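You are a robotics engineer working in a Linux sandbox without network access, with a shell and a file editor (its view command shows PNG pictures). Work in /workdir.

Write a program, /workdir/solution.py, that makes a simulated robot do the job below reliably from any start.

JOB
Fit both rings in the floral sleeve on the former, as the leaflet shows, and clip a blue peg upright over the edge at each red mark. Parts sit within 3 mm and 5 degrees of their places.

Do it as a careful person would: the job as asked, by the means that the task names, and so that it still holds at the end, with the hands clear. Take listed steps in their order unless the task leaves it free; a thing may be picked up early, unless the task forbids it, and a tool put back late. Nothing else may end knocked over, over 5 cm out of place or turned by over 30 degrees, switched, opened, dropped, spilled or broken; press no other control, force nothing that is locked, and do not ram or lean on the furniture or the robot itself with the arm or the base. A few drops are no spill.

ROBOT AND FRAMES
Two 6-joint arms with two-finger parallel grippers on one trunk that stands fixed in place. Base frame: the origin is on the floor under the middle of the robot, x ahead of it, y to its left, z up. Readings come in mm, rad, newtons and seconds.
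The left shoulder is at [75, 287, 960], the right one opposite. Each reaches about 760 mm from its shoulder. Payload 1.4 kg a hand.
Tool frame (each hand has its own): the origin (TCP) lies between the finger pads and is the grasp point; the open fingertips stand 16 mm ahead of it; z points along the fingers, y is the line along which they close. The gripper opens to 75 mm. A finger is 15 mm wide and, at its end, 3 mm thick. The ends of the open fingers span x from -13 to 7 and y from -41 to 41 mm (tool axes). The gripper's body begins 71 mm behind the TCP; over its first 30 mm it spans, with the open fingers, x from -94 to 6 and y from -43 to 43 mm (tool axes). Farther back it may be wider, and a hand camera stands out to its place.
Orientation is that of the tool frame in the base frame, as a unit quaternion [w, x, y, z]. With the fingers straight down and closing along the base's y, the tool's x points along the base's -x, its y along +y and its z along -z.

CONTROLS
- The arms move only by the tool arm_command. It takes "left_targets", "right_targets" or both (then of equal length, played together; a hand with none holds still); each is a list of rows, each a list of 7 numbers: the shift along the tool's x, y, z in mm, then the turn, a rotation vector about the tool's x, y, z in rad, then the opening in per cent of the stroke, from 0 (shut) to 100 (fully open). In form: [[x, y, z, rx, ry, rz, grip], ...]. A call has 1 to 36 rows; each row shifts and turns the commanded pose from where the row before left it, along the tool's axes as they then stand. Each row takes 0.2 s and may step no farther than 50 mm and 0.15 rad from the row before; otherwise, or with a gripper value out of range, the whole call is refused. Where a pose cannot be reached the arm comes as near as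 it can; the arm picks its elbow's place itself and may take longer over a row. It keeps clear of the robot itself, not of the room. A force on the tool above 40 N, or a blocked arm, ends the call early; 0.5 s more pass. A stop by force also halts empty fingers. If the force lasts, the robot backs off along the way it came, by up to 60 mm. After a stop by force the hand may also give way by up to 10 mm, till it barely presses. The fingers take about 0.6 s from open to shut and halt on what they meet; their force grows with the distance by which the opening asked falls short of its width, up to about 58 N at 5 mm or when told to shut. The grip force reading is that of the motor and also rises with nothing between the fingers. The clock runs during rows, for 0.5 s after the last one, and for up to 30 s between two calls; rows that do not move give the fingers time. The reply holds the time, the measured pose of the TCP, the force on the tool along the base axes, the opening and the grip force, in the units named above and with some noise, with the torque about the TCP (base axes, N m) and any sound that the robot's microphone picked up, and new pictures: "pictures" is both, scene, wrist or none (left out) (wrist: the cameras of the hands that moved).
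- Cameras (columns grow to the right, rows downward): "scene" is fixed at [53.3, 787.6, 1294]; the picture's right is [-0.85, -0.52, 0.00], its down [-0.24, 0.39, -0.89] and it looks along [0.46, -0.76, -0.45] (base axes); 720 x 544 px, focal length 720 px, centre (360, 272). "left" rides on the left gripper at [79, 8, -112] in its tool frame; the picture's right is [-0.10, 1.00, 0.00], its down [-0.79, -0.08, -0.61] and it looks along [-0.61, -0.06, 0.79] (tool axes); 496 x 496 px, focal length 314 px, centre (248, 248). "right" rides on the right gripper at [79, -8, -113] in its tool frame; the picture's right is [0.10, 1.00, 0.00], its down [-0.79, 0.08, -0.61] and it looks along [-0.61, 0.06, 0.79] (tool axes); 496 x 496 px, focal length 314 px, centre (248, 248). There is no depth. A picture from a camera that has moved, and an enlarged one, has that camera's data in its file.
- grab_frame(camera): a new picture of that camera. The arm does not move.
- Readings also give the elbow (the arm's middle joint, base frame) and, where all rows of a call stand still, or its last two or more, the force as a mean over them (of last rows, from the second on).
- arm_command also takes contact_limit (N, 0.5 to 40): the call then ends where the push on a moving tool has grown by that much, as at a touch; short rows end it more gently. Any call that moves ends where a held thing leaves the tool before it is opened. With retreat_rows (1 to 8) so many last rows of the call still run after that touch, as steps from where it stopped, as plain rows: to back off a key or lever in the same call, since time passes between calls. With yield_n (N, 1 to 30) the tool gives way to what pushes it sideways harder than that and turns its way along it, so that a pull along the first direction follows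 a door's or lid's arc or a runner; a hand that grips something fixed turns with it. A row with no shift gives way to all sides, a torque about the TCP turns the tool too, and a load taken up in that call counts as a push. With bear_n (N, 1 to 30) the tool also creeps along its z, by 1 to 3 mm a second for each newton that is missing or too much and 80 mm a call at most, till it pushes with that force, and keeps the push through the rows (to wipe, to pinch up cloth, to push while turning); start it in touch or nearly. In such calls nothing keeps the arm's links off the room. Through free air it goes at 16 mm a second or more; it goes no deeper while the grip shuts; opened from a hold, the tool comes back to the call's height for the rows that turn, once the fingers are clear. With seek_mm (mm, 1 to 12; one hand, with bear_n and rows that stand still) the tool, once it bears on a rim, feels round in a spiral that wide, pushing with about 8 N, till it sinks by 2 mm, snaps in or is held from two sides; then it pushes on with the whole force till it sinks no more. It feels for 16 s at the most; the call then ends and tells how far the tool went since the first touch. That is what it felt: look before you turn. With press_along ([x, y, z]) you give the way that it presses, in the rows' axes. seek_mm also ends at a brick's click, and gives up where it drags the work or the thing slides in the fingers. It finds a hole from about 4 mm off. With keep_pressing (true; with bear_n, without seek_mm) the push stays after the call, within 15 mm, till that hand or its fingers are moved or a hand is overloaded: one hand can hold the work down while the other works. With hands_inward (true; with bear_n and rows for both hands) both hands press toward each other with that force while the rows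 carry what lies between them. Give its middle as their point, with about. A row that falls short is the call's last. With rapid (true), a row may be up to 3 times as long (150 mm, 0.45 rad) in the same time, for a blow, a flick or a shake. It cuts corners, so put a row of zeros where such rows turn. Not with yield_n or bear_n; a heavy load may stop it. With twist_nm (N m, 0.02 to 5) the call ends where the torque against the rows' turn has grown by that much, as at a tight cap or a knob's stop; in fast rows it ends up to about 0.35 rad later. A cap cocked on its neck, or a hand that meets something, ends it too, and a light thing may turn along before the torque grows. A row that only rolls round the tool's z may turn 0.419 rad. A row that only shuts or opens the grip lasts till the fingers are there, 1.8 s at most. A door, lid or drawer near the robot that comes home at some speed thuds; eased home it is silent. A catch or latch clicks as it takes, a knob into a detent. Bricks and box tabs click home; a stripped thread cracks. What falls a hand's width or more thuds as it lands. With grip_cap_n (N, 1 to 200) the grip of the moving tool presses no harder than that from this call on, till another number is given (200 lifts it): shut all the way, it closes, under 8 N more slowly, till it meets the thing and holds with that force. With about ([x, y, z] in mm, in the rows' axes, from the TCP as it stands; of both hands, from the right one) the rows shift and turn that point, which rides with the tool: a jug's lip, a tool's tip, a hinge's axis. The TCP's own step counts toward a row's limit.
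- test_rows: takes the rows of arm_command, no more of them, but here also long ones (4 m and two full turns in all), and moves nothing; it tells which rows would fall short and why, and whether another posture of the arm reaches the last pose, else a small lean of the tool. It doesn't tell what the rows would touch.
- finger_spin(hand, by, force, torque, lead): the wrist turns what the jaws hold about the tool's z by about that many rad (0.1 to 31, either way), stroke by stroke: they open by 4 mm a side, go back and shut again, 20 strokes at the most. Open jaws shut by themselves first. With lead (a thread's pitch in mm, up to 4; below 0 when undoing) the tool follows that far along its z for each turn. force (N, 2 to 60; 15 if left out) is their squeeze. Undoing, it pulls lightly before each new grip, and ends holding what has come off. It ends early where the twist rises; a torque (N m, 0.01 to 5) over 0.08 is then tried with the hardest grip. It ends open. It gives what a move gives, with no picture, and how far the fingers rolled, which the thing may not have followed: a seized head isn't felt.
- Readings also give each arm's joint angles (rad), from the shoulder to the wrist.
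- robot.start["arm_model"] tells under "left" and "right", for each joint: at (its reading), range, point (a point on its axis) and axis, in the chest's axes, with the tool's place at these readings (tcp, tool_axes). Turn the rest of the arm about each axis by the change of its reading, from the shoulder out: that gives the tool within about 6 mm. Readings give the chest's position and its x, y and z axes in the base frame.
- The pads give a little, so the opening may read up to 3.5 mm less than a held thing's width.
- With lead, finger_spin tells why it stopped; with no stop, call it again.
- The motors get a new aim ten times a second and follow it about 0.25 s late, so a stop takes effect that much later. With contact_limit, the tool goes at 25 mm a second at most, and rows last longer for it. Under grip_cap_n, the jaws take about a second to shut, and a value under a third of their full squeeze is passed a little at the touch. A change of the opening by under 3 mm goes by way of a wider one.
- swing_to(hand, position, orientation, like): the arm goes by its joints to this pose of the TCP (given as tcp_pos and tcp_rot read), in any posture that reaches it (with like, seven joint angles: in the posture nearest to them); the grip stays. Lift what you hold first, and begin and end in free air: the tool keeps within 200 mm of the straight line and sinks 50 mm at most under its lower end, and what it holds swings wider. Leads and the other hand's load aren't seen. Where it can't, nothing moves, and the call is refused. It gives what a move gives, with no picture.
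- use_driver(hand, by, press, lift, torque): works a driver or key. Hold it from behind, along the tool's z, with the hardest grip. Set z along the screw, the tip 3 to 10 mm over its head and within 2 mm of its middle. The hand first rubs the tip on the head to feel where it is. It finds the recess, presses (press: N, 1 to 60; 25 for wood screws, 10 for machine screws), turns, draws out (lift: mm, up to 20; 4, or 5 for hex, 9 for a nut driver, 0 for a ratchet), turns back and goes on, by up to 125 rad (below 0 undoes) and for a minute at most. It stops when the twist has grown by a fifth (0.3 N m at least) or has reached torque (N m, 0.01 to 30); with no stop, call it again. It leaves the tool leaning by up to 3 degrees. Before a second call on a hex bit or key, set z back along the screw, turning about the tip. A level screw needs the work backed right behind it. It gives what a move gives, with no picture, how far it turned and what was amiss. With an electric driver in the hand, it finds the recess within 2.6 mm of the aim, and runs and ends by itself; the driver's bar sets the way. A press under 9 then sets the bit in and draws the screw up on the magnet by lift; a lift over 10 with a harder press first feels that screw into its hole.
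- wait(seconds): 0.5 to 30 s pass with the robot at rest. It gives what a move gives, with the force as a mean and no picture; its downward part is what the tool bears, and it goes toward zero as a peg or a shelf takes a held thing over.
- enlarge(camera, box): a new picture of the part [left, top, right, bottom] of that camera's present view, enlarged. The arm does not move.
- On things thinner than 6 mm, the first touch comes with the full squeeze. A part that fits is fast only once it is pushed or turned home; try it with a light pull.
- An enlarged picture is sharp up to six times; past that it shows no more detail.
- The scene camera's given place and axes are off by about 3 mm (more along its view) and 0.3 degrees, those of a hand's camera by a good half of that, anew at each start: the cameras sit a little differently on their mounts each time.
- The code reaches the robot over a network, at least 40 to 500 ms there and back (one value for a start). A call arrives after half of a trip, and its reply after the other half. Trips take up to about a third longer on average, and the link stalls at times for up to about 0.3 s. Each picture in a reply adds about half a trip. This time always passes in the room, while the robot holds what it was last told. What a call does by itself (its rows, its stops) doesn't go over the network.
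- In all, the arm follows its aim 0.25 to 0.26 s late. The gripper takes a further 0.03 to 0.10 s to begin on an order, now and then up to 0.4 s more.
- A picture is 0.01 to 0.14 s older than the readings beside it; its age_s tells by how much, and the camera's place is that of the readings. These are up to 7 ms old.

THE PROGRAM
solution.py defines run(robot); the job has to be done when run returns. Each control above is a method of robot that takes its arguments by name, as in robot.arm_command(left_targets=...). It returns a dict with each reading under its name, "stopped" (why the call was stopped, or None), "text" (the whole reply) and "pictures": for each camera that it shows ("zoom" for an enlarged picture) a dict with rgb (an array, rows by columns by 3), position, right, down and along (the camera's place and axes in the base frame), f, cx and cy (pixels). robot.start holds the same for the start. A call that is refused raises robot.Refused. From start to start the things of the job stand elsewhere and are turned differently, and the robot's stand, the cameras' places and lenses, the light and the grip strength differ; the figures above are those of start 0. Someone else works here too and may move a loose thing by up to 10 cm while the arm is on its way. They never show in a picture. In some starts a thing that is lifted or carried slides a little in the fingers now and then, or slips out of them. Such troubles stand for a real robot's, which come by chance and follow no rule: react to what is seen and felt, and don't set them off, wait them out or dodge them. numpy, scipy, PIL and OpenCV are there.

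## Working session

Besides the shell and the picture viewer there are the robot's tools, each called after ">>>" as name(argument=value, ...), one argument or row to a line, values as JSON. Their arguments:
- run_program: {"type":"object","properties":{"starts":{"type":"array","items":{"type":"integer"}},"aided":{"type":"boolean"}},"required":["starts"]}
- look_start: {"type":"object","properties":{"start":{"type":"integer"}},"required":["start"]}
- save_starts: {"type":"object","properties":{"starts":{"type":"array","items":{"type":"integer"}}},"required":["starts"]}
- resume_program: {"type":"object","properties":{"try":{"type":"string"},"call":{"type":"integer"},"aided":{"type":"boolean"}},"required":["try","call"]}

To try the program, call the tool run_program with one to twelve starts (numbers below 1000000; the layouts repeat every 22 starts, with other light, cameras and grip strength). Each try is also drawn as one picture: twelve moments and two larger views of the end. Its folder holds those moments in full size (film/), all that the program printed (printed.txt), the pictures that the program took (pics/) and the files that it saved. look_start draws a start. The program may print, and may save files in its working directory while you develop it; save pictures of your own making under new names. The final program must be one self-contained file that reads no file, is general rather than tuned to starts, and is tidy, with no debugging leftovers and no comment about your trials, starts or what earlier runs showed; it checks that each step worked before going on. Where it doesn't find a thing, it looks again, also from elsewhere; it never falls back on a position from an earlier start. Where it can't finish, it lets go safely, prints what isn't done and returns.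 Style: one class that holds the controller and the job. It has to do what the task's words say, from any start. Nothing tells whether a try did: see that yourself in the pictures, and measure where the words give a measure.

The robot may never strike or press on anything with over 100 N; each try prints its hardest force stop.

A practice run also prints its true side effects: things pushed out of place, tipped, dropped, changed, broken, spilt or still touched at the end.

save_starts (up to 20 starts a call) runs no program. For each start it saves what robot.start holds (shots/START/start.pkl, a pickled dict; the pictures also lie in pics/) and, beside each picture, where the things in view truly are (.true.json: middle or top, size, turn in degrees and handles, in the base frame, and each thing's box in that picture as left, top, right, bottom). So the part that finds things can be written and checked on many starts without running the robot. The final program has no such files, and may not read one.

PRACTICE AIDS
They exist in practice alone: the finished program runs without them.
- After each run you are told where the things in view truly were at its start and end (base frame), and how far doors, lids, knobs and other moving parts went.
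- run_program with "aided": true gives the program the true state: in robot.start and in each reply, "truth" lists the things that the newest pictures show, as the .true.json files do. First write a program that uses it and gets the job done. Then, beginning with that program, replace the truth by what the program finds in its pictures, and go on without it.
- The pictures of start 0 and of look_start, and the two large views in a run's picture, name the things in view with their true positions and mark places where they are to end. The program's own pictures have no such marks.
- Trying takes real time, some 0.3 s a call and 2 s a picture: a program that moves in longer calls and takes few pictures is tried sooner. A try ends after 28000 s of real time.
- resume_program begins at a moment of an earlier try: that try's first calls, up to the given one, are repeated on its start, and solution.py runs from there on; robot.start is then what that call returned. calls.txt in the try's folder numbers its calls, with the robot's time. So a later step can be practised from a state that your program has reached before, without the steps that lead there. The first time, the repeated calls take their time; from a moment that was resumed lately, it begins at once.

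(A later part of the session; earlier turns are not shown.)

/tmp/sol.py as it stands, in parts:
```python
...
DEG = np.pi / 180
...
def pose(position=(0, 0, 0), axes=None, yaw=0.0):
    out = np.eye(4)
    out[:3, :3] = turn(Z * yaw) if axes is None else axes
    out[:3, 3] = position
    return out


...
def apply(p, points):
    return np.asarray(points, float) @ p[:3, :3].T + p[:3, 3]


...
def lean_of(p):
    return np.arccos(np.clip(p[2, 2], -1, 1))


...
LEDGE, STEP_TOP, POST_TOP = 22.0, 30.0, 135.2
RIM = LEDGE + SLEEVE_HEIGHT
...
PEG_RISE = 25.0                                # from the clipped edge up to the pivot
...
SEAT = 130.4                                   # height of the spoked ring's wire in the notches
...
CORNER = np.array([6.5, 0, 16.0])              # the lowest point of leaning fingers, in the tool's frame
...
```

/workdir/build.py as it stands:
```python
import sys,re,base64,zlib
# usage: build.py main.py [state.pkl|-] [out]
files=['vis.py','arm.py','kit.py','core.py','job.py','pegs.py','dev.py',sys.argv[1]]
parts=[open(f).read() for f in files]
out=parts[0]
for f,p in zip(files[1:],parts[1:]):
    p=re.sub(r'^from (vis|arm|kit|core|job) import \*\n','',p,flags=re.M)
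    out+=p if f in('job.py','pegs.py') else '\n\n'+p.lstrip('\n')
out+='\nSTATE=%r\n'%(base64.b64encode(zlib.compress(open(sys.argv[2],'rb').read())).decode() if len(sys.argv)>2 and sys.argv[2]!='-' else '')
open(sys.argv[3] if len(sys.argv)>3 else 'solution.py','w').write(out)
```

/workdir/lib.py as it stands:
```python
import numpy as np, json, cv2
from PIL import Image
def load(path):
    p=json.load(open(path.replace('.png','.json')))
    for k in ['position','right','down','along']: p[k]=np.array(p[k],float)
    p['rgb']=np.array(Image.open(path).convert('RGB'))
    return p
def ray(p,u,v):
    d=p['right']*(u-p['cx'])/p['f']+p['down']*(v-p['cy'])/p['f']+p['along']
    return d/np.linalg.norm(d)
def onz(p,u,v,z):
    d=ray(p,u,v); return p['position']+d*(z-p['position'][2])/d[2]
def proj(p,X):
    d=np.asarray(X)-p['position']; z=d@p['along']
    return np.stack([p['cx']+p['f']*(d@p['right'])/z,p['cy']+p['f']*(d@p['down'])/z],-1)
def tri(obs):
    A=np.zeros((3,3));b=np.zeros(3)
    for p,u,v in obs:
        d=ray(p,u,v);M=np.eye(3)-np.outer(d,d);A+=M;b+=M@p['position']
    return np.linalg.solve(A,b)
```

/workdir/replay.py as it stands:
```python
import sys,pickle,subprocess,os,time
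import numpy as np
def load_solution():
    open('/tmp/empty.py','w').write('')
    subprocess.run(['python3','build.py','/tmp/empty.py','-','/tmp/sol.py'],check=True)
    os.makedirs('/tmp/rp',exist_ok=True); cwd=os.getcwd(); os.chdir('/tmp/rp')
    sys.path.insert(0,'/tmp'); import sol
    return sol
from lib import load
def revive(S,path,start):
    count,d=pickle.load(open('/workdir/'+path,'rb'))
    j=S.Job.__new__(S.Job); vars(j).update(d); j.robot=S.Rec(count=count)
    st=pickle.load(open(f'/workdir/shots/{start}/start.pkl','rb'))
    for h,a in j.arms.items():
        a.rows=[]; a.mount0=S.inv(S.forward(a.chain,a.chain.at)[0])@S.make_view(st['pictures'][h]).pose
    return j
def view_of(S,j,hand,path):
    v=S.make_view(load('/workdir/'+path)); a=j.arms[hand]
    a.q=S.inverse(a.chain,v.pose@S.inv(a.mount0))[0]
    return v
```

```bash
cd /workdir && cat > t3.py <<'EOF'
from replay import *
S=load_solution(); from sol import *
import re,glob
for s in map(int,sys.argv[2:]):
    run=f'runs/{sys.argv[1]}_start{s}'
    print('==',s)
    for f in sorted(glob.glob(f'/workdir/{run}/state_*'),key=lambda f:int(f.split('state_')[1].split('_')[0])):
        c,d=pickle.load(open(f,'rb'))
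        w=d['world']
        if 'spoked' not in d['fitted']: continue
        sl,r=w['sleeve'].pose,w['spoked'].pose
        print(c,f.split('before_')[1][:4],'t',round(d['readings']['time_s']),'sl',round(sl[2,3]-LEDGE,1),round(lean_of(sl)/DEG,1),'top-ring',(apply(sl,Z*110)-r[:3,3])[:2].round(1),'ring',round(r[2,3]-SEAT,1),round(lean_of(r)/DEG,1),'pegs',np.array([w[p].pose[2,3]-RIM-PEG_RISE for m,p in d['clipped'].items()]).round(1))
EOF
python3 t3.py 024 1 17 14 4 13
```

```text
== 1
165 turn t 187 sl -0.6 1.1 top-ring [ 0.1 -0.4] ring 0.4 0.1 pegs []
176 clip t 206 sl -0.3 0.7 top-ring [-0.4 -0.3] ring 0.1 0.2 pegs []
230 turn t 271 sl 0.0 0.4 top-ring [-0.3 -1. ] ring 0.3 0.5 pegs [-0.8]
242 clip t 292 sl -0.0 0.2 top-ring [ 0.  -0.6] ring 0.6 0.1 pegs [-0.9]
296 clip t 359 sl 0.2 0.6 top-ring [-0.8 -0.5] ring 0.5 0.3 pegs [-0.2 -0. ]
331 turn t 403 sl 0.3 0.5 top-ring [-0. -1.] ring 0.5 0.1 pegs [-0.1  0.1  0.2]
341 clip t 419 sl 0.8 0.3 top-ring [-0.8 -0.4] ring 0.5 0.0 pegs [-0.5 -0.  -0.3]
374 turn t 464 sl 0.5 0.4 top-ring [-0.7 -0.8] ring 0.1 0.2 pegs [0.  0.6 0.1 0.7]
387 clip t 487 sl 0.8 0.3 top-ring [-1.  -0.7] ring 0.2 0.3 pegs [ 0.2  0.4 -0.2  0.7]
415 clip t 527 sl 0.9 0.5 top-ring [-1.2 -0.5] ring 0.2 0.2 pegs [ 0.2  1.3  0.2  1.2 -0.2]
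452 turn t 572 sl 1.4 0.6 top-ring [-0.4 -0.1] ring 0.3 0.5 pegs [ 2.2  0.7  0.4  1.8 -0.1  1.6]
463 clip t 588 sl 1.9 0.8 top-ring [-1.   0.5] ring 0.3 0.6 pegs [ 2.3  1.2  0.4  1.5 -0.5  0.9]
501 turn t 637 sl 2.4 1.0 top-ring [-1.   0.2] ring 0.3 0.8 pegs [3.  1.6 0.4 2.4 1.  1.5 2.2]
516 clip t 661 sl 2.4 0.6 top-ring [-0.9  0.1] ring 0.4 0.8 pegs [3.4 2.6 1.3 2.7 1.2 1.5 2.6]
560 clip t 720 sl 3.2 1.3 top-ring [-0.4  0.3] ring 0.5 0.7 pegs [4.6 2.8 1.3 2.7 1.7 2.4 3.6 3. ]
== 17
135 turn t 186 sl 0.8 0.5 top-ring [0.5 0.6] ring 0.3 0.2 pegs []
146 clip t 207 sl 0.7 0.4 top-ring [0.1 0.1] ring 0.2 0.1 pegs []
175 turn t 252 sl 0.7 0.4 top-ring [-0.7 -0.8] ring 0.2 0.2 pegs [1.]
186 clip t 274 sl 0.4 0.1 top-ring [-0.5 -1.2] ring 0.6 0.0 pegs [0.9]
213 clip t 321 sl 0.9 0.4 top-ring [-0.8 -0.7] ring 0.3 0.2 pegs [2.  1.1]
241 turn t 367 sl 0.7 0.4 top-ring [-0.1 -1. ] ring 0.5 0.2 pegs [ 2.1  1.9 -0.4]
250 clip t 385 sl 0.9 0.4 top-ring [-1.1  0.3] ring 0.4 0.2 pegs [ 1.7  1.7 -0.2]
276 turn t 428 sl 0.8 0.4 top-ring [-1.  -0.7] ring 0.1 0.3 pegs [2.3 1.2 0.7 0.5]
286 clip t 450 sl 0.8 0.1 top-ring [-0.9 -0.6] ring 0.5 0.1 pegs [2.6 1.5 0.  0.8]
322 clip t 504 sl 1.1 0.5 top-ring [-1.  -0.4] ring 0.2 0.3 pegs [ 3.3  2.1  0.4  2.  -0.3]
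351 turn t 548 sl 1.4 0.4 top-ring [-0.4 -0.6] ring 0.6 0.6 pegs [ 3.5  2.8  1.   2.   0.5 -0.4]
359 clip t 565 sl 2.0 0.8 top-ring [-1.   0.4] ring 0.4 0.5 pegs [ 4.   3.2  1.2  1.9  0.6 -0.1]
384 turn t 608 sl 2.4 1.0 top-ring [-1.   0.2] ring 0.3 0.8 pegs [3.4 3.3 1.9 2.4 0.9 0.8 0.9]
395 clip t 630 sl 2.4 0.5 top-ring [-0.7  0.1] ring 0.7 0.5 pegs [4.3 3.9 2.1 2.9 1.1 0.7 1.4]
419 clip t 675 sl 2.8 1.1 top-ring [-0.6  0.3] ring 0.6 0.6 pegs [4.9 4.2 2.5 3.3 1.8 1.5 2.7 2. ]
== 14
101 turn t 124 sl 0.8 0.3 top-ring [0.3 0.5] ring 0.4 0.1 pegs []
114 clip t 144 sl 0.4 0.2 top-ring [-0.1  0.1] ring 0.2 0.2 pegs []
162 turn t 204 sl -0.0 0.3 top-ring [-0.2 -0.6] ring 0.4 0.3 pegs [-1.4]
174 clip t 224 sl -0.1 0.3 top-ring [ 0.2 -0.6] ring 0.5 0.1 pegs [-1.]
212 clip t 276 sl 0.6 0.4 top-ring [-0.4 -0.7] ring 0.7 0.4 pegs [-1.  -1.7]
241 turn t 317 sl -0.1 0.9 top-ring [ 1.  -0.9] ring 0.5 0.1 pegs [-0.8 -1.4  0.3]
251 clip t 333 sl 0.7 0.4 top-ring [-1.6  0.4] ring 0.1 0.3 pegs [-0.6 -1.4 -0.4]
302 turn t 396 sl 1.0 0.2 top-ring [-1.1  1. ] ring 0.1 0.4 pegs [ 0.2 -0.8  0.2 -0.5]
312 clip t 414 sl 0.9 0.2 top-ring [-1.2 -0.9] ring 0.2 0.3 pegs [ 0.5 -0.7  0.2 -0. ]
342 clip t 458 sl 1.4 0.4 top-ring [-1.1  0.3] ring 0.4 0.4 pegs [ 0.3 -0.   1.1  0.3  0.6]
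373 turn t 498 sl 1.4 0.5 top-ring [-0.4 -0.1] ring 0.6 0.4 pegs [ 0.2 -0.3  1.3  0.9  1.1  0. ]
385 clip t 516 sl 2.1 0.8 top-ring [-1.4  1.2] ring 0.3 0.5 pegs [ 0.6 -0.4  1.   1.1  1.1 -0.5]
413 turn t 553 sl 2.4 1.0 top-ring [-0.1  0.6] ring 0.4 0.7 pegs [1.3 0.1 1.  1.4 1.6 0.5 0.7]
426 clip t 573 sl 2.4 0.6 top-ring [-1.2 -0. ] ring 0.4 0.5 pegs [2.2 0.5 1.3 1.6 1.6 0.5 1.2]
464 clip t 632 sl 3.0 1.0 top-ring [-0.1  0.6] ring 0.8 0.6 pegs [2.7 1.  1.2 1.4 2.1 0.7 1.6 0.9]
== 4
104 turn t 170 sl 0.8 0.5 top-ring [0.5 0.4] ring 0.5 0.2 pegs []
116 clip t 193 sl 0.6 0.4 top-ring [ 0.4 -0.2] ring 0.5 0.2 pegs []
145 turn t 242 sl 0.0 0.6 top-ring [ 0.6 -0.9] ring 0.6 0.6 pegs [-0.7]
155 clip t 265 sl 0.4 0.3 top-ring [-0.6 -1.4] ring 0.6 0.1 pegs [-1.3]
197 clip t 336 sl 0.4 0.7 top-ring [-0.4 -0.2] ring 0.5 0.4 pegs [-0.3  2.8]
226 turn t 388 sl -0.7 0.9 top-ring [-0.1 -1.7] ring 0.8 0.1 pegs [-0.5  2.6 -1.4]
236 clip t 407 sl 0.5 0.4 top-ring [-0.8 -0.7] ring 0.5 0.1 pegs [-1.   2.2 -1.7]
349 turn t 563 sl 0.9 0.1 top-ring [-0.8 -0.5] ring 0.3 0.2 pegs [ 1.4  3.6 -1.3 -0.4]
362 clip t 589 sl 0.9 0.4 top-ring [-0.9 -0.8] ring 0.7 0.3 pegs [ 1.5  3.8 -1.3 -0.4]
410 clip t 665 sl 1.3 0.3 top-ring [-0.5  0.2] ring 0.2 0.3 pegs [1.5 5.  0.1 0.2 0.6]
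437 turn t 714 sl 1.2 0.3 top-ring [-0.4 -0.1] ring 0.6 0.3 pegs [ 1.7  5.9  0.4  0.2  1.3 -1.4]
445 clip t 731 sl 1.5 0.5 top-ring [-0.9  0.3] ring 0.4 0.2 pegs [ 1.7  6.4  0.4 -0.3  1.1 -1.3]
469 turn t 774 sl 1.9 0.9 top-ring [-0.5  0.4] ring 0.2 0.6 pegs [ 2.1  6.4  0.6  0.6  2.  -0.8 -0.1]
479 clip t 798 sl 2.0 0.5 top-ring [-0.7 -0.3] ring 0.7 0.4 pegs [ 3.   7.1  0.6  0.7  1.9 -0.6  0.5]
541 clip t 900 sl 2.9 1.3 top-ring [0.3 0.4] ring 0.6 0.6 pegs [4.8 7.5 0.6 0.7 3.5 1.1 2.1 0.3]
== 13
146 turn t 173 sl 0.9 0.4 top-ring [ 0.4 -0. ] ring 0.5 0.3 pegs []
157 clip t 191 sl 0.5 0.6 top-ring [ 1.1 -1.4] ring 0.3 0.3 pegs []
209 turn t 251 sl 0.6 0.3 top-ring [-0.3 -1. ] ring 0.1 0.5 pegs [0.8]
220 clip t 271 sl 0.1 0.2 top-ring [-0.4 -1.1] ring 0.6 0.1 pegs [0.5]
253 clip t 318 sl 0.4 0.4 top-ring [0.1 0.1] ring 0.5 0.6 pegs [ 1.2 -0.1]
282 turn t 358 sl 0.5 0.2 top-ring [ 0.2 -0.5] ring 0.5 0.2 pegs [1.1 0.5 0.1]
291 clip t 372 sl 0.7 0.3 top-ring [-0.9 -0.1] ring 0.4 0.2 pegs [1.  0.3 0.1]
318 turn t 409 sl 0.7 0.4 top-ring [-0.9 -0.7] ring 0.1 0.5 pegs [ 1.5  0.2  0.5 -0.6]
331 clip t 430 sl 0.3 0.3 top-ring [-0.2 -0.2] ring 0.5 0.3 pegs [ 2.1  0.3  0.3 -0.4]
377 clip t 489 sl 1.2 0.4 top-ring [-0.8 -0. ] ring 0.4 0.3 pegs [2.1 1.2 1.  0.1 2.8]
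409 turn t 529 sl 1.1 0.5 top-ring [-0.5 -0.1] ring 0.4 0.4 pegs [2.5 1.7 1.2 0.2 4.  1.2]
419 clip t 545 sl 1.5 0.5 top-ring [-1.1  0.2] ring 0.5 0.4 pegs [3.  1.9 1.3 0.6 3.9 1.4]
447 turn t 581 sl 1.6 0.8 top-ring [-0.9  0.1] ring 0.3 0.7 pegs [2.8 1.9 1.3 0.9 3.8 1.7 0.2]
457 clip t 601 sl 1.4 0.3 top-ring [-0.6  0.3] ring 0.5 0.3 pegs [2.9 1.8 1.6 1.2 3.9 1.8 0.3]
497 clip t 659 sl 2.2 0.7 top-ring [-1.2  1.6] ring 0.5 0.5 pegs [4.2 2.1 2.1 1.7 4.4 2.6 1.3 0.4]
```

```bash
cd /workdir && ls runs/024_start11 runs/024_start11/film | grep -v "^L"; cat runs/024_start11/printed.txt; grep -h eased runs/024_start17/log.txt | head -12; cat pegz.py; python3 -c "
import json
d=json.load(open('shots/0/pics/000_scene.true.json')) if 0 else None
import glob
f=glob.glob('shots/0/**/*scene*.true.json',recursive=True)[0]
for t in json.load(open(f)) if isinstance(json.load(open(f)),list) else json.load(open(f))['things']: print(t)
" | cut -c1-220 | head -20
```

```text
runs/024_start11:
calls.txt
film
film.png
log.txt
pics
printed.txt
sends.txt
solution.py
state_32_before_fit_sleeve.pkl
state_61_before_fit_spoked_ring.pkl
state_6_before_fit_plain_ring.pkl

runs/024_start11/film:
00_0s.png
01_6s.png
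02_22s.png
03_28s.png
04_40s.png
05_47s.png
06_59s.png
07_66s.png
08_79s.png
09_85s.png
10_98s.png
11_102s.png
fit_spoked_ring: the spoked ring cannot be brought to the former
fit_spoked_ring: the spoked ring cannot be brought to the former
fit_spoked_ring: the spoked ring cannot be brought to the former
fit_spoked_ring: the spoked ring cannot be brought to the former
The job is given up.
Not done: the spoked ring is not in its place; mark 1 has no peg; mark 2 has no peg; mark 3 has no peg; mark 4 has no peg; mark 5 has no peg; mark 6 has no peg; mark 7 has no peg; mark 8 has no peg; mark 9 has no peg.
[168 t244] eased 6.4 17.2
[169 t246] eased 8.5 9.9
[170 t248] eased 8.5 6.2
[206 t314] eased 6.6 17.2
[207 t315] eased 8.3 8.5
[208 t317] eased 8.7 5.7
[234 t359] eased 6.1 17.0
[235 t360] eased 7.8 8.9
[236 t363] eased 8.1 5.9
[269 t422] eased 6.8 16.8
[270 t423] eased 8.1 8.4
[271 t424] eased 8.4 5.4
from replay import *
S=load_solution(); from sol import *
import glob,re
run,start=sys.argv[1],int(sys.argv[2])
R=f'runs/{run}'
states=sorted((int(re.search(r'state_(\d+)_',f).group(1)),f) for f in glob.glob(f'/workdir/{R}/state_*'))
log=open(f'/workdir/{R}/log.txt').read()
T={int(a):(int(b),h) for a,b,h in re.findall(r'\[(\d+) t(\d+)\]   L\d+([lr])',log)}
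zooms=sorted(int(f[-12:-9]) for f in glob.glob(f'/workdir/{R}/pics/*_zoom.png'))
calls=[int(l.split()[0]) for l in open(f'/workdir/{R}/calls.txt') if 'enlarge' in l]; P=dict(zip(calls,zooms))
for n,f in states:
    if 'peg' not in f and 'turn' not in f: continue
    j=revive(S,f[9:],start)
    k=max(c for c in calls if c<=n); t,h=T[k]; hand='left' if h=='l' else 'right'
    v=view_of(S,j,hand,f'{R}/pics/{P[k]:03d}_zoom.png')
    ring=j.world['spoked']; j.world['spoked']=thing(ring_solids(True),ring.pose,doubt(.5,.5))
    for m,p in j.clipped.items(): j.world[100+m]=thing(peg_solids(11*DEG),ring.pose@p,doubt(0.3,0.3))
    res=j.look(hand,view=v); cam=res.camera
    out=[]
    for m in j.clipped:
        it=j.world[100+m]; best=None
        for dz in (0,):
            r=j.match(hand,v,cam,{100+m:moved(it,raised(it.pose,dz),doubt([1,1,3],2))})
            if best is None or r.score>best.score: best=r
        p=best.things[100+m]; j.world[100+m]=p
        out.append(f'{m}:{p.pose[2,3]-157:+.1f}({p.seen}/{p.share:.2f})')
    print(n,f.split('_',3)[-1][:-4],h,P[k],' '.join(out))
{'name': 'plain ring', 'centre': [529.0, 385.0, 767.0], 'size': [146.0, 146.0, 3.0], 'yaw': -90.0, 'tilt': 0, 'foot_top_z': [766.0, 769.0], 'box': [97, 417, 240, 514]}
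{'name': 'floral sleeve', 'centre': [634.0, 230.0, 807.0], 'size': [150.0, 150.0, 110.0], 'yaw': -90.0, 'tilt': 0, 'foot_top_z': [752.0, 862.0], 'box': [125, 269, 256, 407]}
{'name': 'spoked ring', 'centre': [629.0, -200.0, 773.0], 'size': [146.0, 146.0, 14.0], 'yaw': -90.0, 'tilt': 0, 'foot_top_z': [766.0, 780.0], 'box': [328, 226, 413, 262]}
{'name': 'blue peg', 'centre': [462.0, -96.0, 806.0], 'size': [73.0, 6.0, 9.0], 'yaw': 0.0, 'tilt': 90, 'foot_top_z': [769.0, 842.0], 'box': [427, 245, 434, 286]}
{'name': 'blue peg', 'centre': [462.0, -127.0, 806.0], 'size': [73.0, 6.0, 9.0], 'yaw': 0.0, 'tilt': 90, 'foot_top_z': [769.0, 842.0], 'box': [438, 238, 443, 276]}
{'name': 'blue peg', 'centre': [462.0, -158.0, 806.0], 'size': [73.0, 6.0, 9.0], 'yaw': 0.0, 'tilt': 90, 'foot_top_z': [769.0, 842.0], 'box': [446, 231, 452, 268]}
{'name': 'blue peg', 'centre': [462.0, -189.0, 806.0], 'size': [73.0, 6.0, 9.0], 'yaw': 0.0, 'tilt': 90, 'foot_top_z': [769.0, 842.0], 'box': [455, 224, 460, 261]}
{'name': 'blue peg', 'centre': [462.0, -220.0, 806.0], 'size': [73.0, 6.0, 9.0], 'yaw': 0.0, 'tilt': 90, 'foot_top_z': [769.0, 842.0], 'box': [463, 218, 468, 254]}
{'name': 'blue peg', 'centre': [462.0, -251.0, 806.0], 'size': [73.0, 6.0, 9.0], 'yaw': 0.0, 'tilt': 90, 'foot_top_z': [769.0, 842.0], 'box': [471, 212, 475, 248]}
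{'name': 'blue peg', 'centre': [462.0, -282.0, 806.0], 'size': [73.0, 6.0, 9.0], 'yaw': 0.0, 'tilt': 90, 'foot_top_z': [769.0, 842.0], 'box': [478, 206, 483, 240]}
{'name': 'blue peg', 'centre': [462.0, -313.0, 806.0], 'size': [73.0, 6.0, 9.0], 'yaw': 0.0, 'tilt': 90, 'foot_top_z': [769.0, 842.0], 'box': [486, 200, 490, 234]}
{'name': 'blue peg', 'centre': [462.0, -344.0, 806.0], 'size': [73.0, 6.0, 9.0], 'yaw': 0.0, 'tilt': 90, 'foot_top_z': [769.0, 842.0], 'box': [493, 203, 497, 228]}
{'name': 'blue peg lever', 'centre': [454.0, -344.0, 803.0], 'moves': 'turns', 'axis': [0.0, 1.0, 0.0], 'pivot': [459.0, -344.0, 809.0], 'now': 9.7, 'shut_open': [0.0, 15.0], 'box': [495, 205, 502, 236]}
{'name': 'blue peg lever', 'centre': [454.0, -313.0, 803.0], 'moves': 'turns', 'axis': [0.0, 1.0, 0.0], 'pivot': [459.0, -313.0, 809.0], 'now': 9.7, 'shut_open': [0.0, 15.0], 'box': [488, 201, 495, 242]}
{'name': 'blue peg lever', 'centre': [454.0, -282.0, 803.0], 'moves': 'turns', 'axis': [0.0, 1.0, 0.0], 'pivot': [459.0, -282.0, 809.0], 'now': 9.7, 'shut_open': [0.0, 15.0], 'box': [481, 206, 488, 249]}
{'name': 'blue peg lever', 'centre': [454.0, -251.0, 803.0], 'moves': 'turns', 'axis': [0.0, 1.0, 0.0], 'pivot': [459.0, -251.0, 809.0], 'now': 9.7, 'shut_open': [0.0, 15.0], 'box': [474, 212, 481, 255]}
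```

```bash
cd /workdir && sed -n '/##### turn_former right 1/,$p' runs/024_start17/log.txt | cut -c1-150 | grep -v "  L[0-9]" | head -120
```

```text
[351 t548] ##### turn_former right 1 2.79
[351 t548] turn right 1 239.29 160.0 42.0
[353 t553]    settled 0 [ 0.1 -1.1 -4. ] [-0.1  0.5  0.8]
[354 t556]    settled 0 [ 0.3 -1.6  0.1] [-0.3  0.5  0.9]
[355 t557] grip 18.2 55.6
[359 t565] turned former [-0.76  1.29  0.  ] 39.7 39.88
[359 t565] placed spoked [0.31 0.05 0.41] 0.52 226 0.81
[359 t565] placed sleeve [-0.95  1.18  1.98] 0.76 229 0.91
[359 t565] === saved before_clip_peg
[359 t565] ##### clip_peg right 1
[359 t565] fetch right 2 36.0 -85.0
[362 t578]    settled 0 [-0.1  0.5  1.2] [ 0.2 -0.1 -0.2]
[363 t579] grip 6.6 55.0
[369 t591]    settled 1 [0.5 0.8 0.1] [ 0.3 -0.  -0. ]
[371 t591] peg error 22 [-0.06 -1.32 -0.32] [-0.2  -0.22 -0.12]
[374 t595] peg error 0 [-0.28 -1.77 -0.13] [-0.17 -0.36 -0.02]
[375 t599]    settled 1 [-0.2  0.7  0.2] [ 0.2  0.  -0. ]
[376 t599] peg error 0 [-0.09 -0.78 -0.13] [-0.07  0.06 -0.1 ]
[377 t601] eased 6.7 16.8
[378 t602] eased 8.0 6.9
[379 t603] eased 8.1 5.5
[384 t608] placed spoked [ 0.61 -0.13  0.26] 0.77 234 0.96
[384 t608] placed sleeve [-0.77  1.02  2.37] 1.04 120 0.84
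[384 t608] peg placed 1 [ 1.42 -0.92 -0.83] [-0.58  1.39  1.12] 87 0.97
[384 t608] === saved before_turn_former
[384 t608] ##### turn_former left 1 2.09
[385 t614] turn left 1 159.63 120.0 42.0
[388 t620]    settled 1 [ 2.4 -0.9 -3.9] [-0.1 -0.4 -0. ]
[390 t623]    settled 1 [-1.3  1.   0.6] [ 0.3  0.7 -0.3]
[391 t624] grip 17.8 54.9
[395 t630] turned former [0.29 0.22 0.  ] -0.83 -0.71
[395 t630] placed spoked [ 0.2  -0.46  0.67] 0.48 276 0.81
[395 t630] placed sleeve [-0.57  0.17  2.37] 0.51 206 0.97
[395 t630] === saved before_clip_peg
[395 t630] ##### clip_peg right 2
[396 t637] fetch right 1 36.0 -85.0
[399 t646]    settled 0 [0.1 0.4 1.3] [ 0.2 -0.4  0. ]
[400 t648] grip 6.4 55.3
[406 t660]    settled 1 [ 0.2  0.9 -1.2] [ 0.4 -0.1 -0.2]
[408 t660] peg error 22 [ 0.8  -0.66  1.68] [-0.33 -0.22  0.11]
[411 t665] peg error 0 [ 0.91 -0.8   0.7 ] [-0.   -0.34  0.42]
[412 t668] eased 6.3 16.9
[413 t670] eased 7.9 6.9
[414 t671] eased 8.3 5.1
[419 t675] placed spoked [ 0.4  -0.46  0.64] 0.6 229 0.95
[419 t675] placed sleeve [-0.54  0.86  2.84] 1.12 101 0.86
[419 t675] peg placed 2 [ 1.4  -1.11 -0.05] [-0.23  1.23  1.23] 86 0.98
[419 t675] === saved before_clip_peg
[419 t675] ##### clip_peg right 3
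[419 t675] fetch right 0 36.0 -85.0
[422 t685]    settled 0 [ 0.9 -0.8  0.4] [ 0.2 -0.1 -0.4]
[423 t686] grip 5.9 55.3
[428 t699]    settled 0 [-0.7  1.1 -1.6] [ 0.1 -0.2 -0.1]
[430 t699] peg error 22 [ 0.19 -0.91  2.41] [-0.06  0.04 -0.02]
[433 t704] peg error 0 [ 0.15 -0.82  0.64] [ 0.09 -0.28  0.35]
[434 t708] eased 6.3 16.8
[435 t709] eased 7.2 9.5
[436 t711] eased 7.2 5.4
[441 t714] placed spoked [ 0.24 -0.44  0.84] 0.43 211 0.95
[441 t714] placed sleeve [-1.    0.59  2.79] 1.01 104 0.88
[441 t714] peg placed 3 [ 1.73 -1.01 -1.2 ] [0.66 1.99 2.95] 77 0.86
[444 t721] placed sleeve [-0.62  0.14  2.65] 0.73 209 0.92
[444 t721] placed spoked [ 0.39 -0.13  0.69] 0.32 274 0.83
[444 t721] peg placed 4 [1.15 0.04 4.18] [ 2.21  1.19 -1.14] 55 0.93
[444 t721] peg placed 5 [ 1.19 -0.86  3.56] [ 1.44  1.12 -1.15] 47 0.91
[444 t721] peg placed 6 [ 0.84 -0.48  1.85] [ 1.07  1.35 -0.35] 48 0.98
[444 t721] peg placed 7 [0.31 0.32 2.94] [ 1.9   1.61 -0.36] 58 0.69
[444 t721] peg placed 8 [0.83 0.17 1.09] [ 0.16  0.51 -2.65] 36 0.92
[444 t721] peg placed 0 [ 0.81 -0.17  0.69] [ 0.64  1.37 -1.55] 32 0.69
[444 t721] peg placed 1 [ 0.88 -0.31  1.14] [-0.21  0.67 -1.53] 79 0.81
[444 t721] peg placed 2 [ 1.35 -0.46  0.29] [-0.17  1.77  0.74] 48 0.79
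[444 t721] peg placed 3 [ 1.53 -0.83 -0.88] [0.86 2.12 2.77] 20 0.95
```

```bash
cd /workdir && cat > t3.py <<'EOF'
from replay import *
S=load_solution(); from sol import *
import re,glob
for s in map(int,sys.argv[2:]):
    run=f'runs/{sys.argv[1]}_start{s}'
    out=[];last={}
    for f in sorted(glob.glob(f'/workdir/{run}/state_*'),key=lambda f:int(f.split('state_')[1].split('_')[0])):
        c,d=pickle.load(open(f,'rb'))
        if not d['clipped']: continue
        for h,a in d['arms'].items():
            o=getattr(a,'origin',None)
            if o is None or (h in last and np.allclose(last[h],o)): continue
            last[h]=o; p=apply(o,CORNER)
            if p[0]<-150 and p[1]<0:
                tilt=np.arccos(-o[2,2]); out.append((round(d['readings']['time_s']),round(p[1]),round(p[2]-57-np.clip(34.5 - 26.5 / np.tan(tilt), 19, 23),1)))
    print(s,out)
EOF
python3 t3.py 024 1 17 14 4 13 2 16; python3 -c "
import json,glob
f=glob.glob('/workdir/shots/0/**/*scene*.true.json',recursive=True)[0]
d=json.load(open(f))
for t in (d if isinstance(d,list) else d['things']):
    if 'peg' not in t['name']: print(t)
"
```

```text
1 [(403, -323, np.float64(-0.0)), (464, -292, np.float64(2.8)), (527, -260, np.float64(0.7)), (572, -230, np.float64(0.2)), (637, -199, np.float64(1.0)), (720, -247, np.float64(-0.8))]
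17 [(252, -384, np.float64(0.5)), (321, -353, np.float64(-0.1)), (367, -322, np.float64(0.7)), (428, -290, np.float64(-0.4)), (504, -260, np.float64(1.0)), (548, -229, np.float64(-0.6)), (608, -199, np.float64(-0.9)), (675, -168, np.float64(-0.3))]
14 [(276, -354, np.float64(-0.7)), (317, -323, np.float64(0.1)), (458, -261, np.float64(0.8)), (498, -228, np.float64(-1.5)), (553, -199, np.float64(1.0)), (632, -223, np.float64(1.0))]
4 [(242, -385, np.float64(-1.4)), (336, -353, np.float64(-0.3)), (388, -322, np.float64(0.9)), (563, -292, np.float64(0.2)), (665, -259, np.float64(0.2)), (714, -228, np.float64(0.8)), (774, -199, np.float64(2.3))]
13 [(318, -354, np.float64(1.1)), (358, -322, np.float64(0.2)), (409, -290, np.float64(-0.9)), (529, -229, np.float64(0.3)), (581, -199, np.float64(-1.6)), (659, -217, np.float64(-0.7))]
2 [(196, -384, np.float64(-1.0)), (343, -355, np.float64(-2.5)), (486, -168, np.float64(3.7)), (531, -292, np.float64(-2.4)), (592, -261, np.float64(0.4))]
16 [(434, -354, np.float64(-1.0))]
{'name': 'plain ring', 'centre': [529.0, 385.0, 767.0], 'size': [146.0, 146.0, 3.0], 'yaw': -90.0, 'tilt': 0, 'foot_top_z': [766.0, 769.0], 'box': [97, 417, 240, 514]}
{'name': 'floral sleeve', 'centre': [634.0, 230.0, 807.0], 'size': [150.0, 150.0, 110.0], 'yaw': -90.0, 'tilt': 0, 'foot_top_z': [752.0, 862.0], 'box': [125, 269, 256, 407]}
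{'name': 'spoked ring', 'centre': [629.0, -200.0, 773.0], 'size': [146.0, 146.0, 14.0], 'yaw': -90.0, 'tilt': 0, 'foot_top_z': [766.0, 780.0], 'box': [328, 226, 413, 262]}
```

```bash
cd /workdir && awk '/^\[236 /{p=1} /^\[350 /{p=0} p' runs/024_start4/log.txt | grep -v "  L[0-9]" | cut -c1-140 | head -70
```

```text
[236 t407] turned former [-1.58  1.86 -0.  ] 170.19 169.92
[236 t407] placed spoked [-0.12  0.1   0.47] 0.13 238 0.86
[236 t407] placed sleeve [-0.79 -0.17  0.55] 0.45 228 0.95
[236 t407] === saved before_clip_peg
[236 t407] ##### clip_peg right 7
[236 t407] fetch right 5 52.0 -80.0
[240 t418]    settled 1 [ 0.3  0.5 -0.5] [ 0.  -0.2  0.2]
[241 t419] grip 6.2 57.8
[249 t435]    settled 3 [-0.1 -0.9  1.6] [-0.3 -0.1  0.1]
[251 t435] peg error 22 [-0.29  0.5  -1.32] [0.26 0.19 0.06]
[253 t440] SLID
[254 t440] peg error 0 [-0.15  0.83 -2.03] [-0.07  0.75  1.56]
[258 t448]    settled 4 [-0.5  1.1 -3.2] [ 0.6  0.3 -0.1]
[259 t448] peg error 0 [ 0.58 -1.11  3.01] [-0.47 -0.25 -0.1 ]
[263 t454]    settled 4 [-0.1 -1.   4.7] [-0.  -0.2 -0.3]
[265 t454] peg error 0 [ 0.33  1.17 -4.76] [0.14 0.26 0.39]
[269 t461]    settled 4 [-0.5  0.6 -2. ] [ 0.3  0.  -0.1]
[270 t461] peg error 0 [ 0.08 -0.97  2.16] [-0.29  0.05 -0.03]
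[274 t467]    settled 4 [-0.3 -0.5  1.4] [-0.2 -0.1 -0.1]
[276 t467] peg error 0 [ 0.06  1.34 -1.41] [0.35 0.13 0.12]
[278 t472]    settled 2 [ 0.8 -0.3  0.7] [ 0.  -0.2 -0.2]
[279 t472] SLID
[279 t472] peg error 0 [-1.6  0.5 -5.4] [-0.44  2.32  0.12]
[283 t479]    settled 4 [0.3 0.4 1.8] [ 0.3 -0.1 -0.1]
[284 t479] SLID
[285 t479] peg error 0 [ 0.33 -1.01  2.16] [-0.02 -1.86  0.6 ]
[289 t486]    settled 4 [0.  0.  3.5] [ 0.2  0.1 -0.1]
[290 t486] peg error 0 [-0.23 -0.19 -3.58] [-0.16 -0.09  0.05]
[294 t492]    settled 4 [-0.5  1.5 -1.2] [ 0.6 -0.1 -0.5]
[294 t492] TROUBLE a peg does not line up
[298 t497] SLID
[299 t497] SLID
[300 t501]    settled 0 [ 0.8  0.5 -0.1] [-0.1  0.1  0.4]
[302 t501] peg error 22 [2.83 0.42 1.81] [ 0.3  -0.48  0.13]
[303 t505]    settled 1 [-0.3  0.5  2.1] [-0.2 -0.2 -0.1]
[304 t505] peg error 22 [ 0.37 -0.32 -2.37] [ 0.29  0.16 -0.03]
[307 t508] peg error 0 [ 0.71 -0.57  3.09] [ 0.31  0.05 -0.02]
[311 t516]    settled 4 [-0.1  0.2 -2.3] [-0.5 -0.1  0.3]
[312 t516] peg error 0 [-0.26  0.38  2.39] [ 0.5   0.15 -0.28]
[316 t522]    settled 4 [-0.5  0.2 -0.7] [-0.3  0.   0.2]
[318 t522] peg error 0 [ 1.03 -0.57  1.34] [ 0.25 -0.12 -0.17]
[322 t530]    settled 4 [-0.6 -1.   0.6] [-0.6 -0.   0.2]
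[323 t530] peg error 0 [ 0.08  1.44 -0.7 ] [ 0.66  0.09 -0.12]
[327 t536]    settled 4 [-0.7 -0.2  3. ] [-0.3 -0.1  0.2]
[328 t536] SLID
[329 t536] SLID
[329 t536] peg error 0 [-1.25 -0.97 -6.56] [-1.02  3.2  -0.71]
[333 t543]    settled 4 [-0.1  0.7 -1.7] [ 0.3 -0.1 -0.1]
[334 t543] peg error 0 [-1.64 -1.02  1.6 ] [-0.31  0.41 -0.42]
[336 t547]    settled 2 [ 0.7  0.5 -0.3] [ 0.2 -0.3  0.2]
[337 t547] SLID
[338 t547] peg error 0 [-0.08 -0.03  3.55] [ 1.01 -3.03  0.41]
[340 t552]    settled 2 [-0.4  0.3  0.4] [-0.3  0.2 -0.1]
[341 t552] peg error 0 [ 0.38 -0.57 -0.43] [ 0.2  -0.23  0.31]
[342 t555] eased 6.4 14.9
[343 t557] eased 7.8 8.3
[344 t558] eased 7.8 5.3
[349 t563] placed spoked [0.07 0.14 0.26] 0.15 186 0.93
[349 t563] placed sleeve [-0.68 -0.22  0.86] 0.1 69 0.75
[349 t563] peg placed 7 [ 0.32 -0.73 -0.83] [-0.24  0.11  1.59] 92 0.82
[349 t563] === saved before_turn_former
[349 t563] ##### turn_former left 0 2.09
```

```bash
cd /workdir && python3 -c "
import numpy as np
np.set_printoptions(precision=1,suppress=True,linewidth=220,floatmode='fixed',sign=' ')
d=np.loadtxt('runs/024_start4/sends.txt')
prev=None
for r in d:
    if r[1]==1:
        if 246<=r[0]<=341: print(int(r[0]),int(r[2]),'daim',(r[4:10]-prev[4:10])*1000,'dq',(r[10:16]-prev[10:16])*1000,'aim-q',(r[4:10]-r[10:16])*1000,'F',r[16:19])
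        prev=r
" | sed 's/  */ /g'
```

```text
246 2 daim [ 8.2 38.4 34.1 -31.2 17.6 -45.3] dq [ 7.3 11.2 18.0 -26.3 17.4 -37.4] aim-q [ 3.0 19.0 9.8 -10.9 5.9 -2.9] F [-1.4 -1.0 -0.1]
247 1 daim [ 2.0 -13.4 -8.4 7.5 1.6 11.7] dq [ 3.3 1.3 -1.3 4.2 6.6 7.6] aim-q [ 1.7 4.3 2.7 -7.5 0.9 1.1] F [-0.6 -0.7 -0.8]
248 1 daim [ -1.7 0.9 -0.0 -1.4 -12.8 -9.7] dq [-0.3 -0.6 1.9 -3.6 -2.9 -2.7] aim-q [ 0.3 5.9 0.8 -5.3 -9.0 -5.9] F [ 2.5 2.1 0.8]
249 1 daim [ 0.7 -0.4 4.6 -2.0 -0.2 5.4] dq [ 1.9 -0.7 17.2 -8.6 0.1 1.4] aim-q [ -0.9 6.1 -11.8 1.3 -9.2 -1.9] F [ 1.3 0.0 0.0]
252 4 daim [ -1.1 -9.1 89.2 -83.6 6.0 -1.0] dq [ 0.8 -1.2 92.5 -87.8 1.3 -1.4] aim-q [ -2.8 -1.7 -15.2 5.5 -4.5 -1.5] F [-2.6 -0.8 -0.6]
255 1 daim [ 1.6 7.3 -12.5 11.2 17.4 29.8] dq [ -0.4 1.1 -28.5 20.9 6.7 27.7] aim-q [-0.7 4.6 0.8 -4.2 6.2 0.6] F [-1.9 -1.2 -0.4]
256 1 daim [ 1.2 0.7 15.3 -17.9 1.6 -8.7] dq [ 0.7 -1.2 4.4 -11.9 -0.3 -4.0] aim-q [ -0.2 6.5 11.7 -10.1 8.1 -4.2] F [ 3.1 1.7 1.4]
257 1 daim [-1.2 -0.8 5.8 -1.0 1.0 7.5] dq [-0.0 0.5 8.2 -2.0 6.1 -0.3] aim-q [-1.3 5.2 9.3 -9.0 3.0 3.6] F [ 0.9 0.1 -0.1]
258 1 daim [ 0.3 0.3 1.2 2.0 -12.7 1.4] dq [ 0.8 0.1 0.2 0.1 -3.6 6.2] aim-q [-1.8 5.4 10.3 -7.1 -6.1 -1.2] F [ 0.4 -0.1 1.0]
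260 1 daim [ -3.7 0.1 1.3 1.1 0.6 -12.0] dq [ -3.5 -0.6 20.3 -10.4 -2.1 -10.5] aim-q [-2.1 6.1 -8.7 4.3 -3.4 -2.7] F [ 0.4 1.0 1.0]
261 1 daim [ 4.2 -0.4 -16.4 14.3 4.5 12.3] dq [ 3.1 1.8 -23.6 22.6 0.1 1.8] aim-q [-1.0 3.9 -1.4 -4.0 1.0 7.9] F [-3.3 -3.7 -0.8]
262 1 daim [ -4.5 1.2 13.6 -18.1 4.3 2.0] dq [-3.7 -1.3 3.0 -8.7 -0.2 8.9] aim-q [ -1.7 6.5 9.1 -13.5 5.5 1.0] F [ 3.1 2.0 1.7]
263 1 daim [ 4.6 -0.9 5.1 -1.7 -2.0 -12.7] dq [ 2.6 -0.8 27.0 -20.4 2.0 -9.4] aim-q [ 0.3 6.3 -12.7 5.3 1.4 -2.3] F [ 1.3 0.8 -0.2]
266 1 daim [ -5.7 -0.5 -16.4 18.2 4.6 14.0] dq [-2.2 0.5 -6.9 11.7 4.2 10.6] aim-q [ -3.3 5.3 -22.2 11.8 1.8 1.1] F [ 1.2 0.6 0.0]
267 1 daim [ 3.4 0.3 -3.7 -3.2 -11.6 -12.2] dq [ 2.0 1.1 -9.4 4.1 -2.3 -3.3] aim-q [ -1.9 4.6 -16.5 4.5 -7.5 -7.9] F [-4.4 -2.6 -1.6]
268 1 daim [-3.0 0.8 -0.0 0.6 0.7 2.9] dq [-3.6 -1.0 -8.6 2.9 -2.0 -1.5] aim-q [-1.3 6.4 -7.9 2.2 -4.7 -3.4] F [ 0.7 1.2 -0.8]
269 1 daim [ 4.6 -0.7 15.9 -13.6 1.2 2.8] dq [ 4.4 0.6 0.2 -3.0 2.1 0.0] aim-q [-1.1 5.0 7.8 -8.4 -5.7 -0.7] F [ 0.5 0.1 0.7]
271 1 daim [-4.1 0.4 -1.0 8.0 -4.7 3.4] dq [-1.7 -0.3 12.0 -5.9 -2.5 3.4] aim-q [-3.4 5.8 -5.1 5.5 -7.9 -0.7] F [ 1.3 0.0 0.0]
272 1 daim [ 2.2 -0.2 -13.4 11.3 1.9 -8.4] dq [ 1.0 -0.1 -11.7 18.1 -1.6 -3.9] aim-q [-2.2 5.6 -6.8 -1.4 -4.4 -5.1] F [ 0.0 -0.7 0.3]
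273 1 daim [ -2.1 -0.1 14.6 -21.8 3.4 8.6] dq [ -3.3 -0.9 6.0 -19.5 -0.5 2.2] aim-q [-0.9 6.5 1.8 -3.7 -0.5 1.2] F [ 3.1 1.3 0.5]
274 1 daim [ 4.2 -0.6 -0.6 18.0 1.9 -7.3] dq [ 3.3 2.4 0.7 10.6 3.0 -2.2] aim-q [-0.0 3.4 0.5 3.7 -1.6 -3.8] F [-2.2 -0.1 -0.1]
277 1 daim [ -3.7 1.7 -8.8 -17.8 3.0 7.9] dq [ -1.3 -1.7 1.7 -14.4 -0.3 2.1] aim-q [ -2.4 6.9 -10.1 0.3 1.6 2.0] F [ 0.5 1.2 -0.2]
278 1 daim [ 1.2 -1.2 8.4 12.8 -5.6 -8.1] dq [-1.3 -0.7 4.9 4.2 -2.3 -6.9] aim-q [ 0.0 6.3 -6.6 8.9 -1.6 0.8] F [ 3.9 2.6 0.3]
280 1 daim [-17.2 -0.5 -33.1 29.1 -39.6 30.8] dq [-13.1 2.5 -16.7 27.2 -32.8 24.0] aim-q [ -4.1 3.4 -23.0 10.8 -8.4 7.6] F [-1.5 -0.8 -0.7]
281 1 daim [ 6.3 1.7 -9.4 0.8 5.0 1.6] dq [ 0.8 -0.3 -21.2 6.8 -0.2 4.1] aim-q [ 1.5 5.4 -11.3 4.8 -3.2 5.2] F [-3.5 -2.5 -1.5]
282 1 daim [ -1.0 -0.2 16.6 -14.6 -0.4 -6.8] dq [ 0.4 -1.5 19.1 -19.2 -0.1 -5.4] aim-q [ 0.1 6.7 -13.7 9.4 -3.5 3.8] F [ 1.5 1.7 0.5]
283 1 daim [ -1.1 -1.1 -11.6 16.0 -1.4 7.5] dq [-0.5 -0.2 0.2 0.1 -0.2 1.3] aim-q [ -0.5 5.8 -25.5 25.3 -4.8 10.0] F [ 0.7 1.0 -0.2]
286 1 daim [ 18.5 -0.1 32.6 -37.5 44.9 -24.2] dq [15.2 0.8 2.8 -3.5 39.1 -6.8] aim-q [ 2.8 4.9 4.3 -8.6 1.0 -7.4] F [ 0.2 1.1 0.0]
287 1 daim [ -3.3 0.5 -0.4 2.2 -11.4 -1.3] dq [ -1.1 -0.7 12.7 -11.9 -6.2 -1.3] aim-q [ 0.7 6.2 -8.8 5.4 -4.2 -7.4] F [ 1.6 0.7 -0.2]
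288 1 daim [ 1.7 -0.5 -11.1 14.7 11.3 -1.4] dq [ 1.6 -0.2 -5.5 14.7 4.4 -5.9] aim-q [ 0.8 5.9 -14.3 5.5 2.7 -2.9] F [ 2.3 2.1 0.3]
289 1 daim [ -3.7 -0.1 8.5 -19.7 -5.9 10.2] dq [ -2.5 0.5 14.4 -22.9 -2.1 3.9] aim-q [ -0.4 5.2 -20.3 8.6 -1.1 3.5] F [-2.7 -1.3 0.2]
291 1 daim [ 5.2 0.4 -16.1 25.5 5.3 -5.2] dq [ 3.5 -0.8 -9.0 22.2 2.2 -1.9] aim-q [ 1.3 6.4 -27.3 11.8 2.0 0.2] F [-1.7 -1.2 -1.8]
292 1 daim [ -7.0 -0.6 3.9 -22.8 -6.2 4.4] dq [ -3.9 0.6 -1.8 -11.1 -4.0 -0.1] aim-q [ -1.9 5.2 -21.6 0.0 -0.2 4.7] F [-1.3 -2.1 -0.6]
293 1 daim [ 5.0 0.4 -1.6 18.0 7.2 0.8] dq [ 1.2 -1.0 1.8 4.3 5.8 5.3] aim-q [ 2.0 6.7 -25.0 13.7 1.3 0.2] F [ 0.9 0.5 0.0]
294 1 daim [ -1.9 -0.7 1.6 -14.0 -12.2 -10.2] dq [ 1.3 -0.6 -0.8 -12.5 -6.7 -12.2] aim-q [ -1.2 6.5 -22.5 12.1 -4.2 2.1] F [ 2.0 1.6 -0.6]
295 2 daim [ 0.8 21.5 -91.8 89.3 3.4 0.0] dq [ -0.3 5.3 -86.5 83.5 1.0 1.5] aim-q [ -0.0 22.8 -27.8 17.9 -1.8 0.6] F [-2.3 -1.6 0.5]
296 2 daim [ -5.1 41.6 -213.1 171.1 -1.1 0.4] dq [ -2.7 61.6 -252.8 194.2 -1.5 -1.1] aim-q [-2.5 2.8 11.9 -5.2 -1.4 2.2] F [-3.5 -3.1 -1.5]
297 3 daim [ 2.3 -40.7 130.9 -95.9 5.2 9.1] dq [ 2.4 -28.9 141.4 -98.4 3.4 11.7] aim-q [-2.6 -9.0 1.4 -2.8 0.3 -0.4] F [ 1.5 1.2 0.0]
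300 1 daim [ -0.2 -30.9 70.8 -57.6 -18.5 11.2] dq [ -1.6 -21.0 66.2 -50.5 -9.8 8.8] aim-q [ -1.2 -18.8 6.0 -9.9 -8.4 2.0] F [ 1.8 0.5 0.2]
303 1 daim [ -4.5 24.9 -9.9 5.3 21.3 -10.6] dq [ -2.1 0.4 16.0 -17.4 7.8 -8.8] aim-q [ -3.6 5.7 -19.9 12.8 5.1 0.2] F [-2.7 -1.8 -0.8]
305 4 daim [ 3.2 -11.9 90.6 -86.3 -5.6 3.0] dq [ 0.7 -3.4 73.4 -67.9 -0.3 -0.1] aim-q [-1.1 -2.8 -2.6 -5.6 -0.2 3.3] F [ 0.2 0.6 -0.1]
308 1 daim [-1.4 8.8 0.4 4.8 8.0 8.5] dq [ 0.2 -0.8 1.4 -0.2 3.7 6.0] aim-q [-2.7 6.8 -3.6 -0.6 4.1 5.8] F [ 2.1 0.3 0.5]
309 1 daim [ -0.6 -0.5 4.4 -4.2 -7.0 -11.5] dq [ 0.2 2.4 -1.6 0.0 -1.4 -2.1] aim-q [-3.5 3.8 2.5 -4.9 -1.6 -3.6] F [-1.6 -0.4 0.9]
310 1 daim [ 0.2 1.7 -3.8 5.8 6.8 5.8] dq [ 0.0 -0.4 -0.5 6.6 2.0 3.5] aim-q [-3.4 5.9 -0.9 -5.7 3.3 -1.3] F [-4.1 -2.5 -1.1]
311 1 daim [-0.4 -0.2 3.5 -8.2 -3.4 -6.9] dq [-0.6 0.2 -1.6 0.5 0.1 -3.6] aim-q [ -3.2 5.4 4.3 -14.4 -0.2 -4.5] F [-2.0 -0.8 -0.8]
313 1 daim [ 0.9 0.1 4.8 -7.3 -10.8 6.4] dq [ -1.1 -1.2 14.7 -25.6 -5.5 -1.7] aim-q [-1.2 6.7 -5.7 3.9 -5.5 3.6] F [ 0.9 0.1 1.2]
314 1 daim [ 1.4 -0.8 -8.5 20.8 2.6 3.1] dq [-0.6 1.3 -0.5 14.9 -1.9 2.0] aim-q [ 0.9 4.6 -13.7 9.8 -1.0 4.7] F [-3.2 -2.7 -1.1]
315 1 daim [ 1.2 0.9 -6.3 -13.9 11.9 -2.5] dq [ 3.2 0.0 -6.9 0.0 7.2 2.0] aim-q [ -1.1 5.5 -13.1 -4.1 3.7 0.2] F [-1.5 -1.3 -0.5]
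316 1 daim [ -4.4 0.0 10.0 -1.0 -13.8 -3.4] dq [-1.2 -0.3 1.6 -3.5 -7.0 -0.1] aim-q [-4.4 5.8 -4.8 -1.6 -3.1 -3.2] F [-1.5 -2.4 -0.5]
319 1 daim [ 0.2 -0.2 3.1 2.7 14.3 -1.7] dq [-2.1 -1.4 11.3 -4.7 7.1 -2.1] aim-q [ -2.0 7.0 -12.9 5.8 4.1 -2.8] F [ 1.0 2.2 0.9]
320 1 daim [ 3.5 -1.0 -9.4 5.9 -13.3 3.4] dq [ 1.3 1.4 -4.0 8.2 -7.3 0.0] aim-q [ 0.1 4.7 -18.3 3.5 -2.0 0.5] F [-3.1 -2.5 -0.6]
321 1 daim [-2.1 1.0 -2.9 -9.7 13.8 1.3] dq [-1.2 -0.3 -0.3 -7.3 5.2 0.2] aim-q [ -0.8 6.0 -20.8 1.0 6.7 1.6] F [-2.9 -1.4 0.0]
322 1 daim [ 2.1 -0.2 0.9 12.0 -2.5 -0.8] dq [ 2.2 -0.0 -3.1 9.1 -0.0 1.8] aim-q [ -0.9 5.8 -16.9 3.9 4.2 -1.0] F [-2.7 -2.1 -1.1]
324 1 daim [ -1.4 -0.0 7.9 -20.2 0.0 -0.9] dq [ -2.9 0.2 8.3 -20.8 -1.6 -2.3] aim-q [ 0.6 5.5 -17.4 4.5 5.8 0.4] F [-3.3 -1.2 -1.1]
325 1 daim [ 4.0 0.1 -12.0 22.4 3.0 5.7] dq [ 4.2 -1.2 0.3 10.8 5.3 7.1] aim-q [ 0.3 6.9 -29.7 16.0 3.6 -1.0] F [-2.0 -0.8 -0.3]
326 1 daim [ -5.8 -0.9 1.8 -11.4 -13.2 -10.8] dq [-4.8 -0.5 -8.4 0.7 -5.7 -7.0] aim-q [ -0.7 6.5 -19.5 3.9 -4.0 -4.9] F [ 2.3 1.7 0.2]
327 1 daim [ 5.9 -0.4 13.7 -7.0 2.8 8.2] dq [ 4.6 0.2 16.7 -15.3 2.1 1.9] aim-q [ 0.6 6.0 -22.5 12.1 -3.2 1.5] F [ 1.3 0.8 0.4]
330 1 daim [-26.5 0.1 -43.0 54.5 -65.2 27.8] dq [-21.2 1.9 -53.6 63.3 -55.9 24.6] aim-q [ -4.6 4.2 -11.9 3.3 -12.5 4.7] F [-0.9 -1.4 -1.1]
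331 1 daim [ 3.4 1.3 15.3 -20.9 -1.5 -1.9] dq [ 1.8 -1.3 5.4 -14.0 -0.2 -3.4] aim-q [ -3.0 6.8 -2.0 -3.7 -13.8 6.2] F [ 1.2 1.2 0.0]
332 1 daim [-3.1 -0.9 4.5 3.4 -2.4 3.6] dq [-2.9 0.0 3.5 -0.3 -2.8 5.1] aim-q [ -3.2 5.9 -1.0 0.1 -13.4 4.7] F [ 1.0 0.6 0.2]
333 1 daim [ 5.7 0.0 0.6 -0.6 -1.0 -8.4] dq [ 3.1 0.9 -0.3 0.2 -2.4 -4.0] aim-q [ -0.7 5.1 -0.1 -0.7 -12.0 0.2] F [ 0.1 -1.3 -0.4]
335 1 daim [ -5.2 0.6 -3.3 12.3 -10.2 5.0] dq [-3.4 0.2 5.1 5.1 -4.9 0.2] aim-q [ -2.5 5.4 -8.6 6.5 -17.2 4.9] F [-1.5 -1.8 -1.8]
336 1 daim [ 4.6 0.2 -9.6 -10.9 -2.0 0.3] dq [ 2.8 -0.2 -2.2 -7.1 0.3 -0.4] aim-q [ -0.7 5.8 -16.0 2.7 -19.6 5.7] F [ 0.9 0.1 -0.3]
339 1 daim [ 22.5 -0.1 35.8 -36.9 75.5 -33.8] dq [ 18.6 -1.3 14.8 -27.5 51.9 -22.4] aim-q [ 3.2 6.9 5.1 -6.7 4.1 -5.8] F [ 1.1 0.9 1.2]
340 1 daim [-0.5 -0.9 5.7 1.5 3.3 0.9] dq [-0.4 0.6 11.8 -5.3 1.7 -1.8] aim-q [ 3.1 5.5 -1.1 0.1 5.7 -3.2] F [ 0.3 -0.3 -0.5]
```

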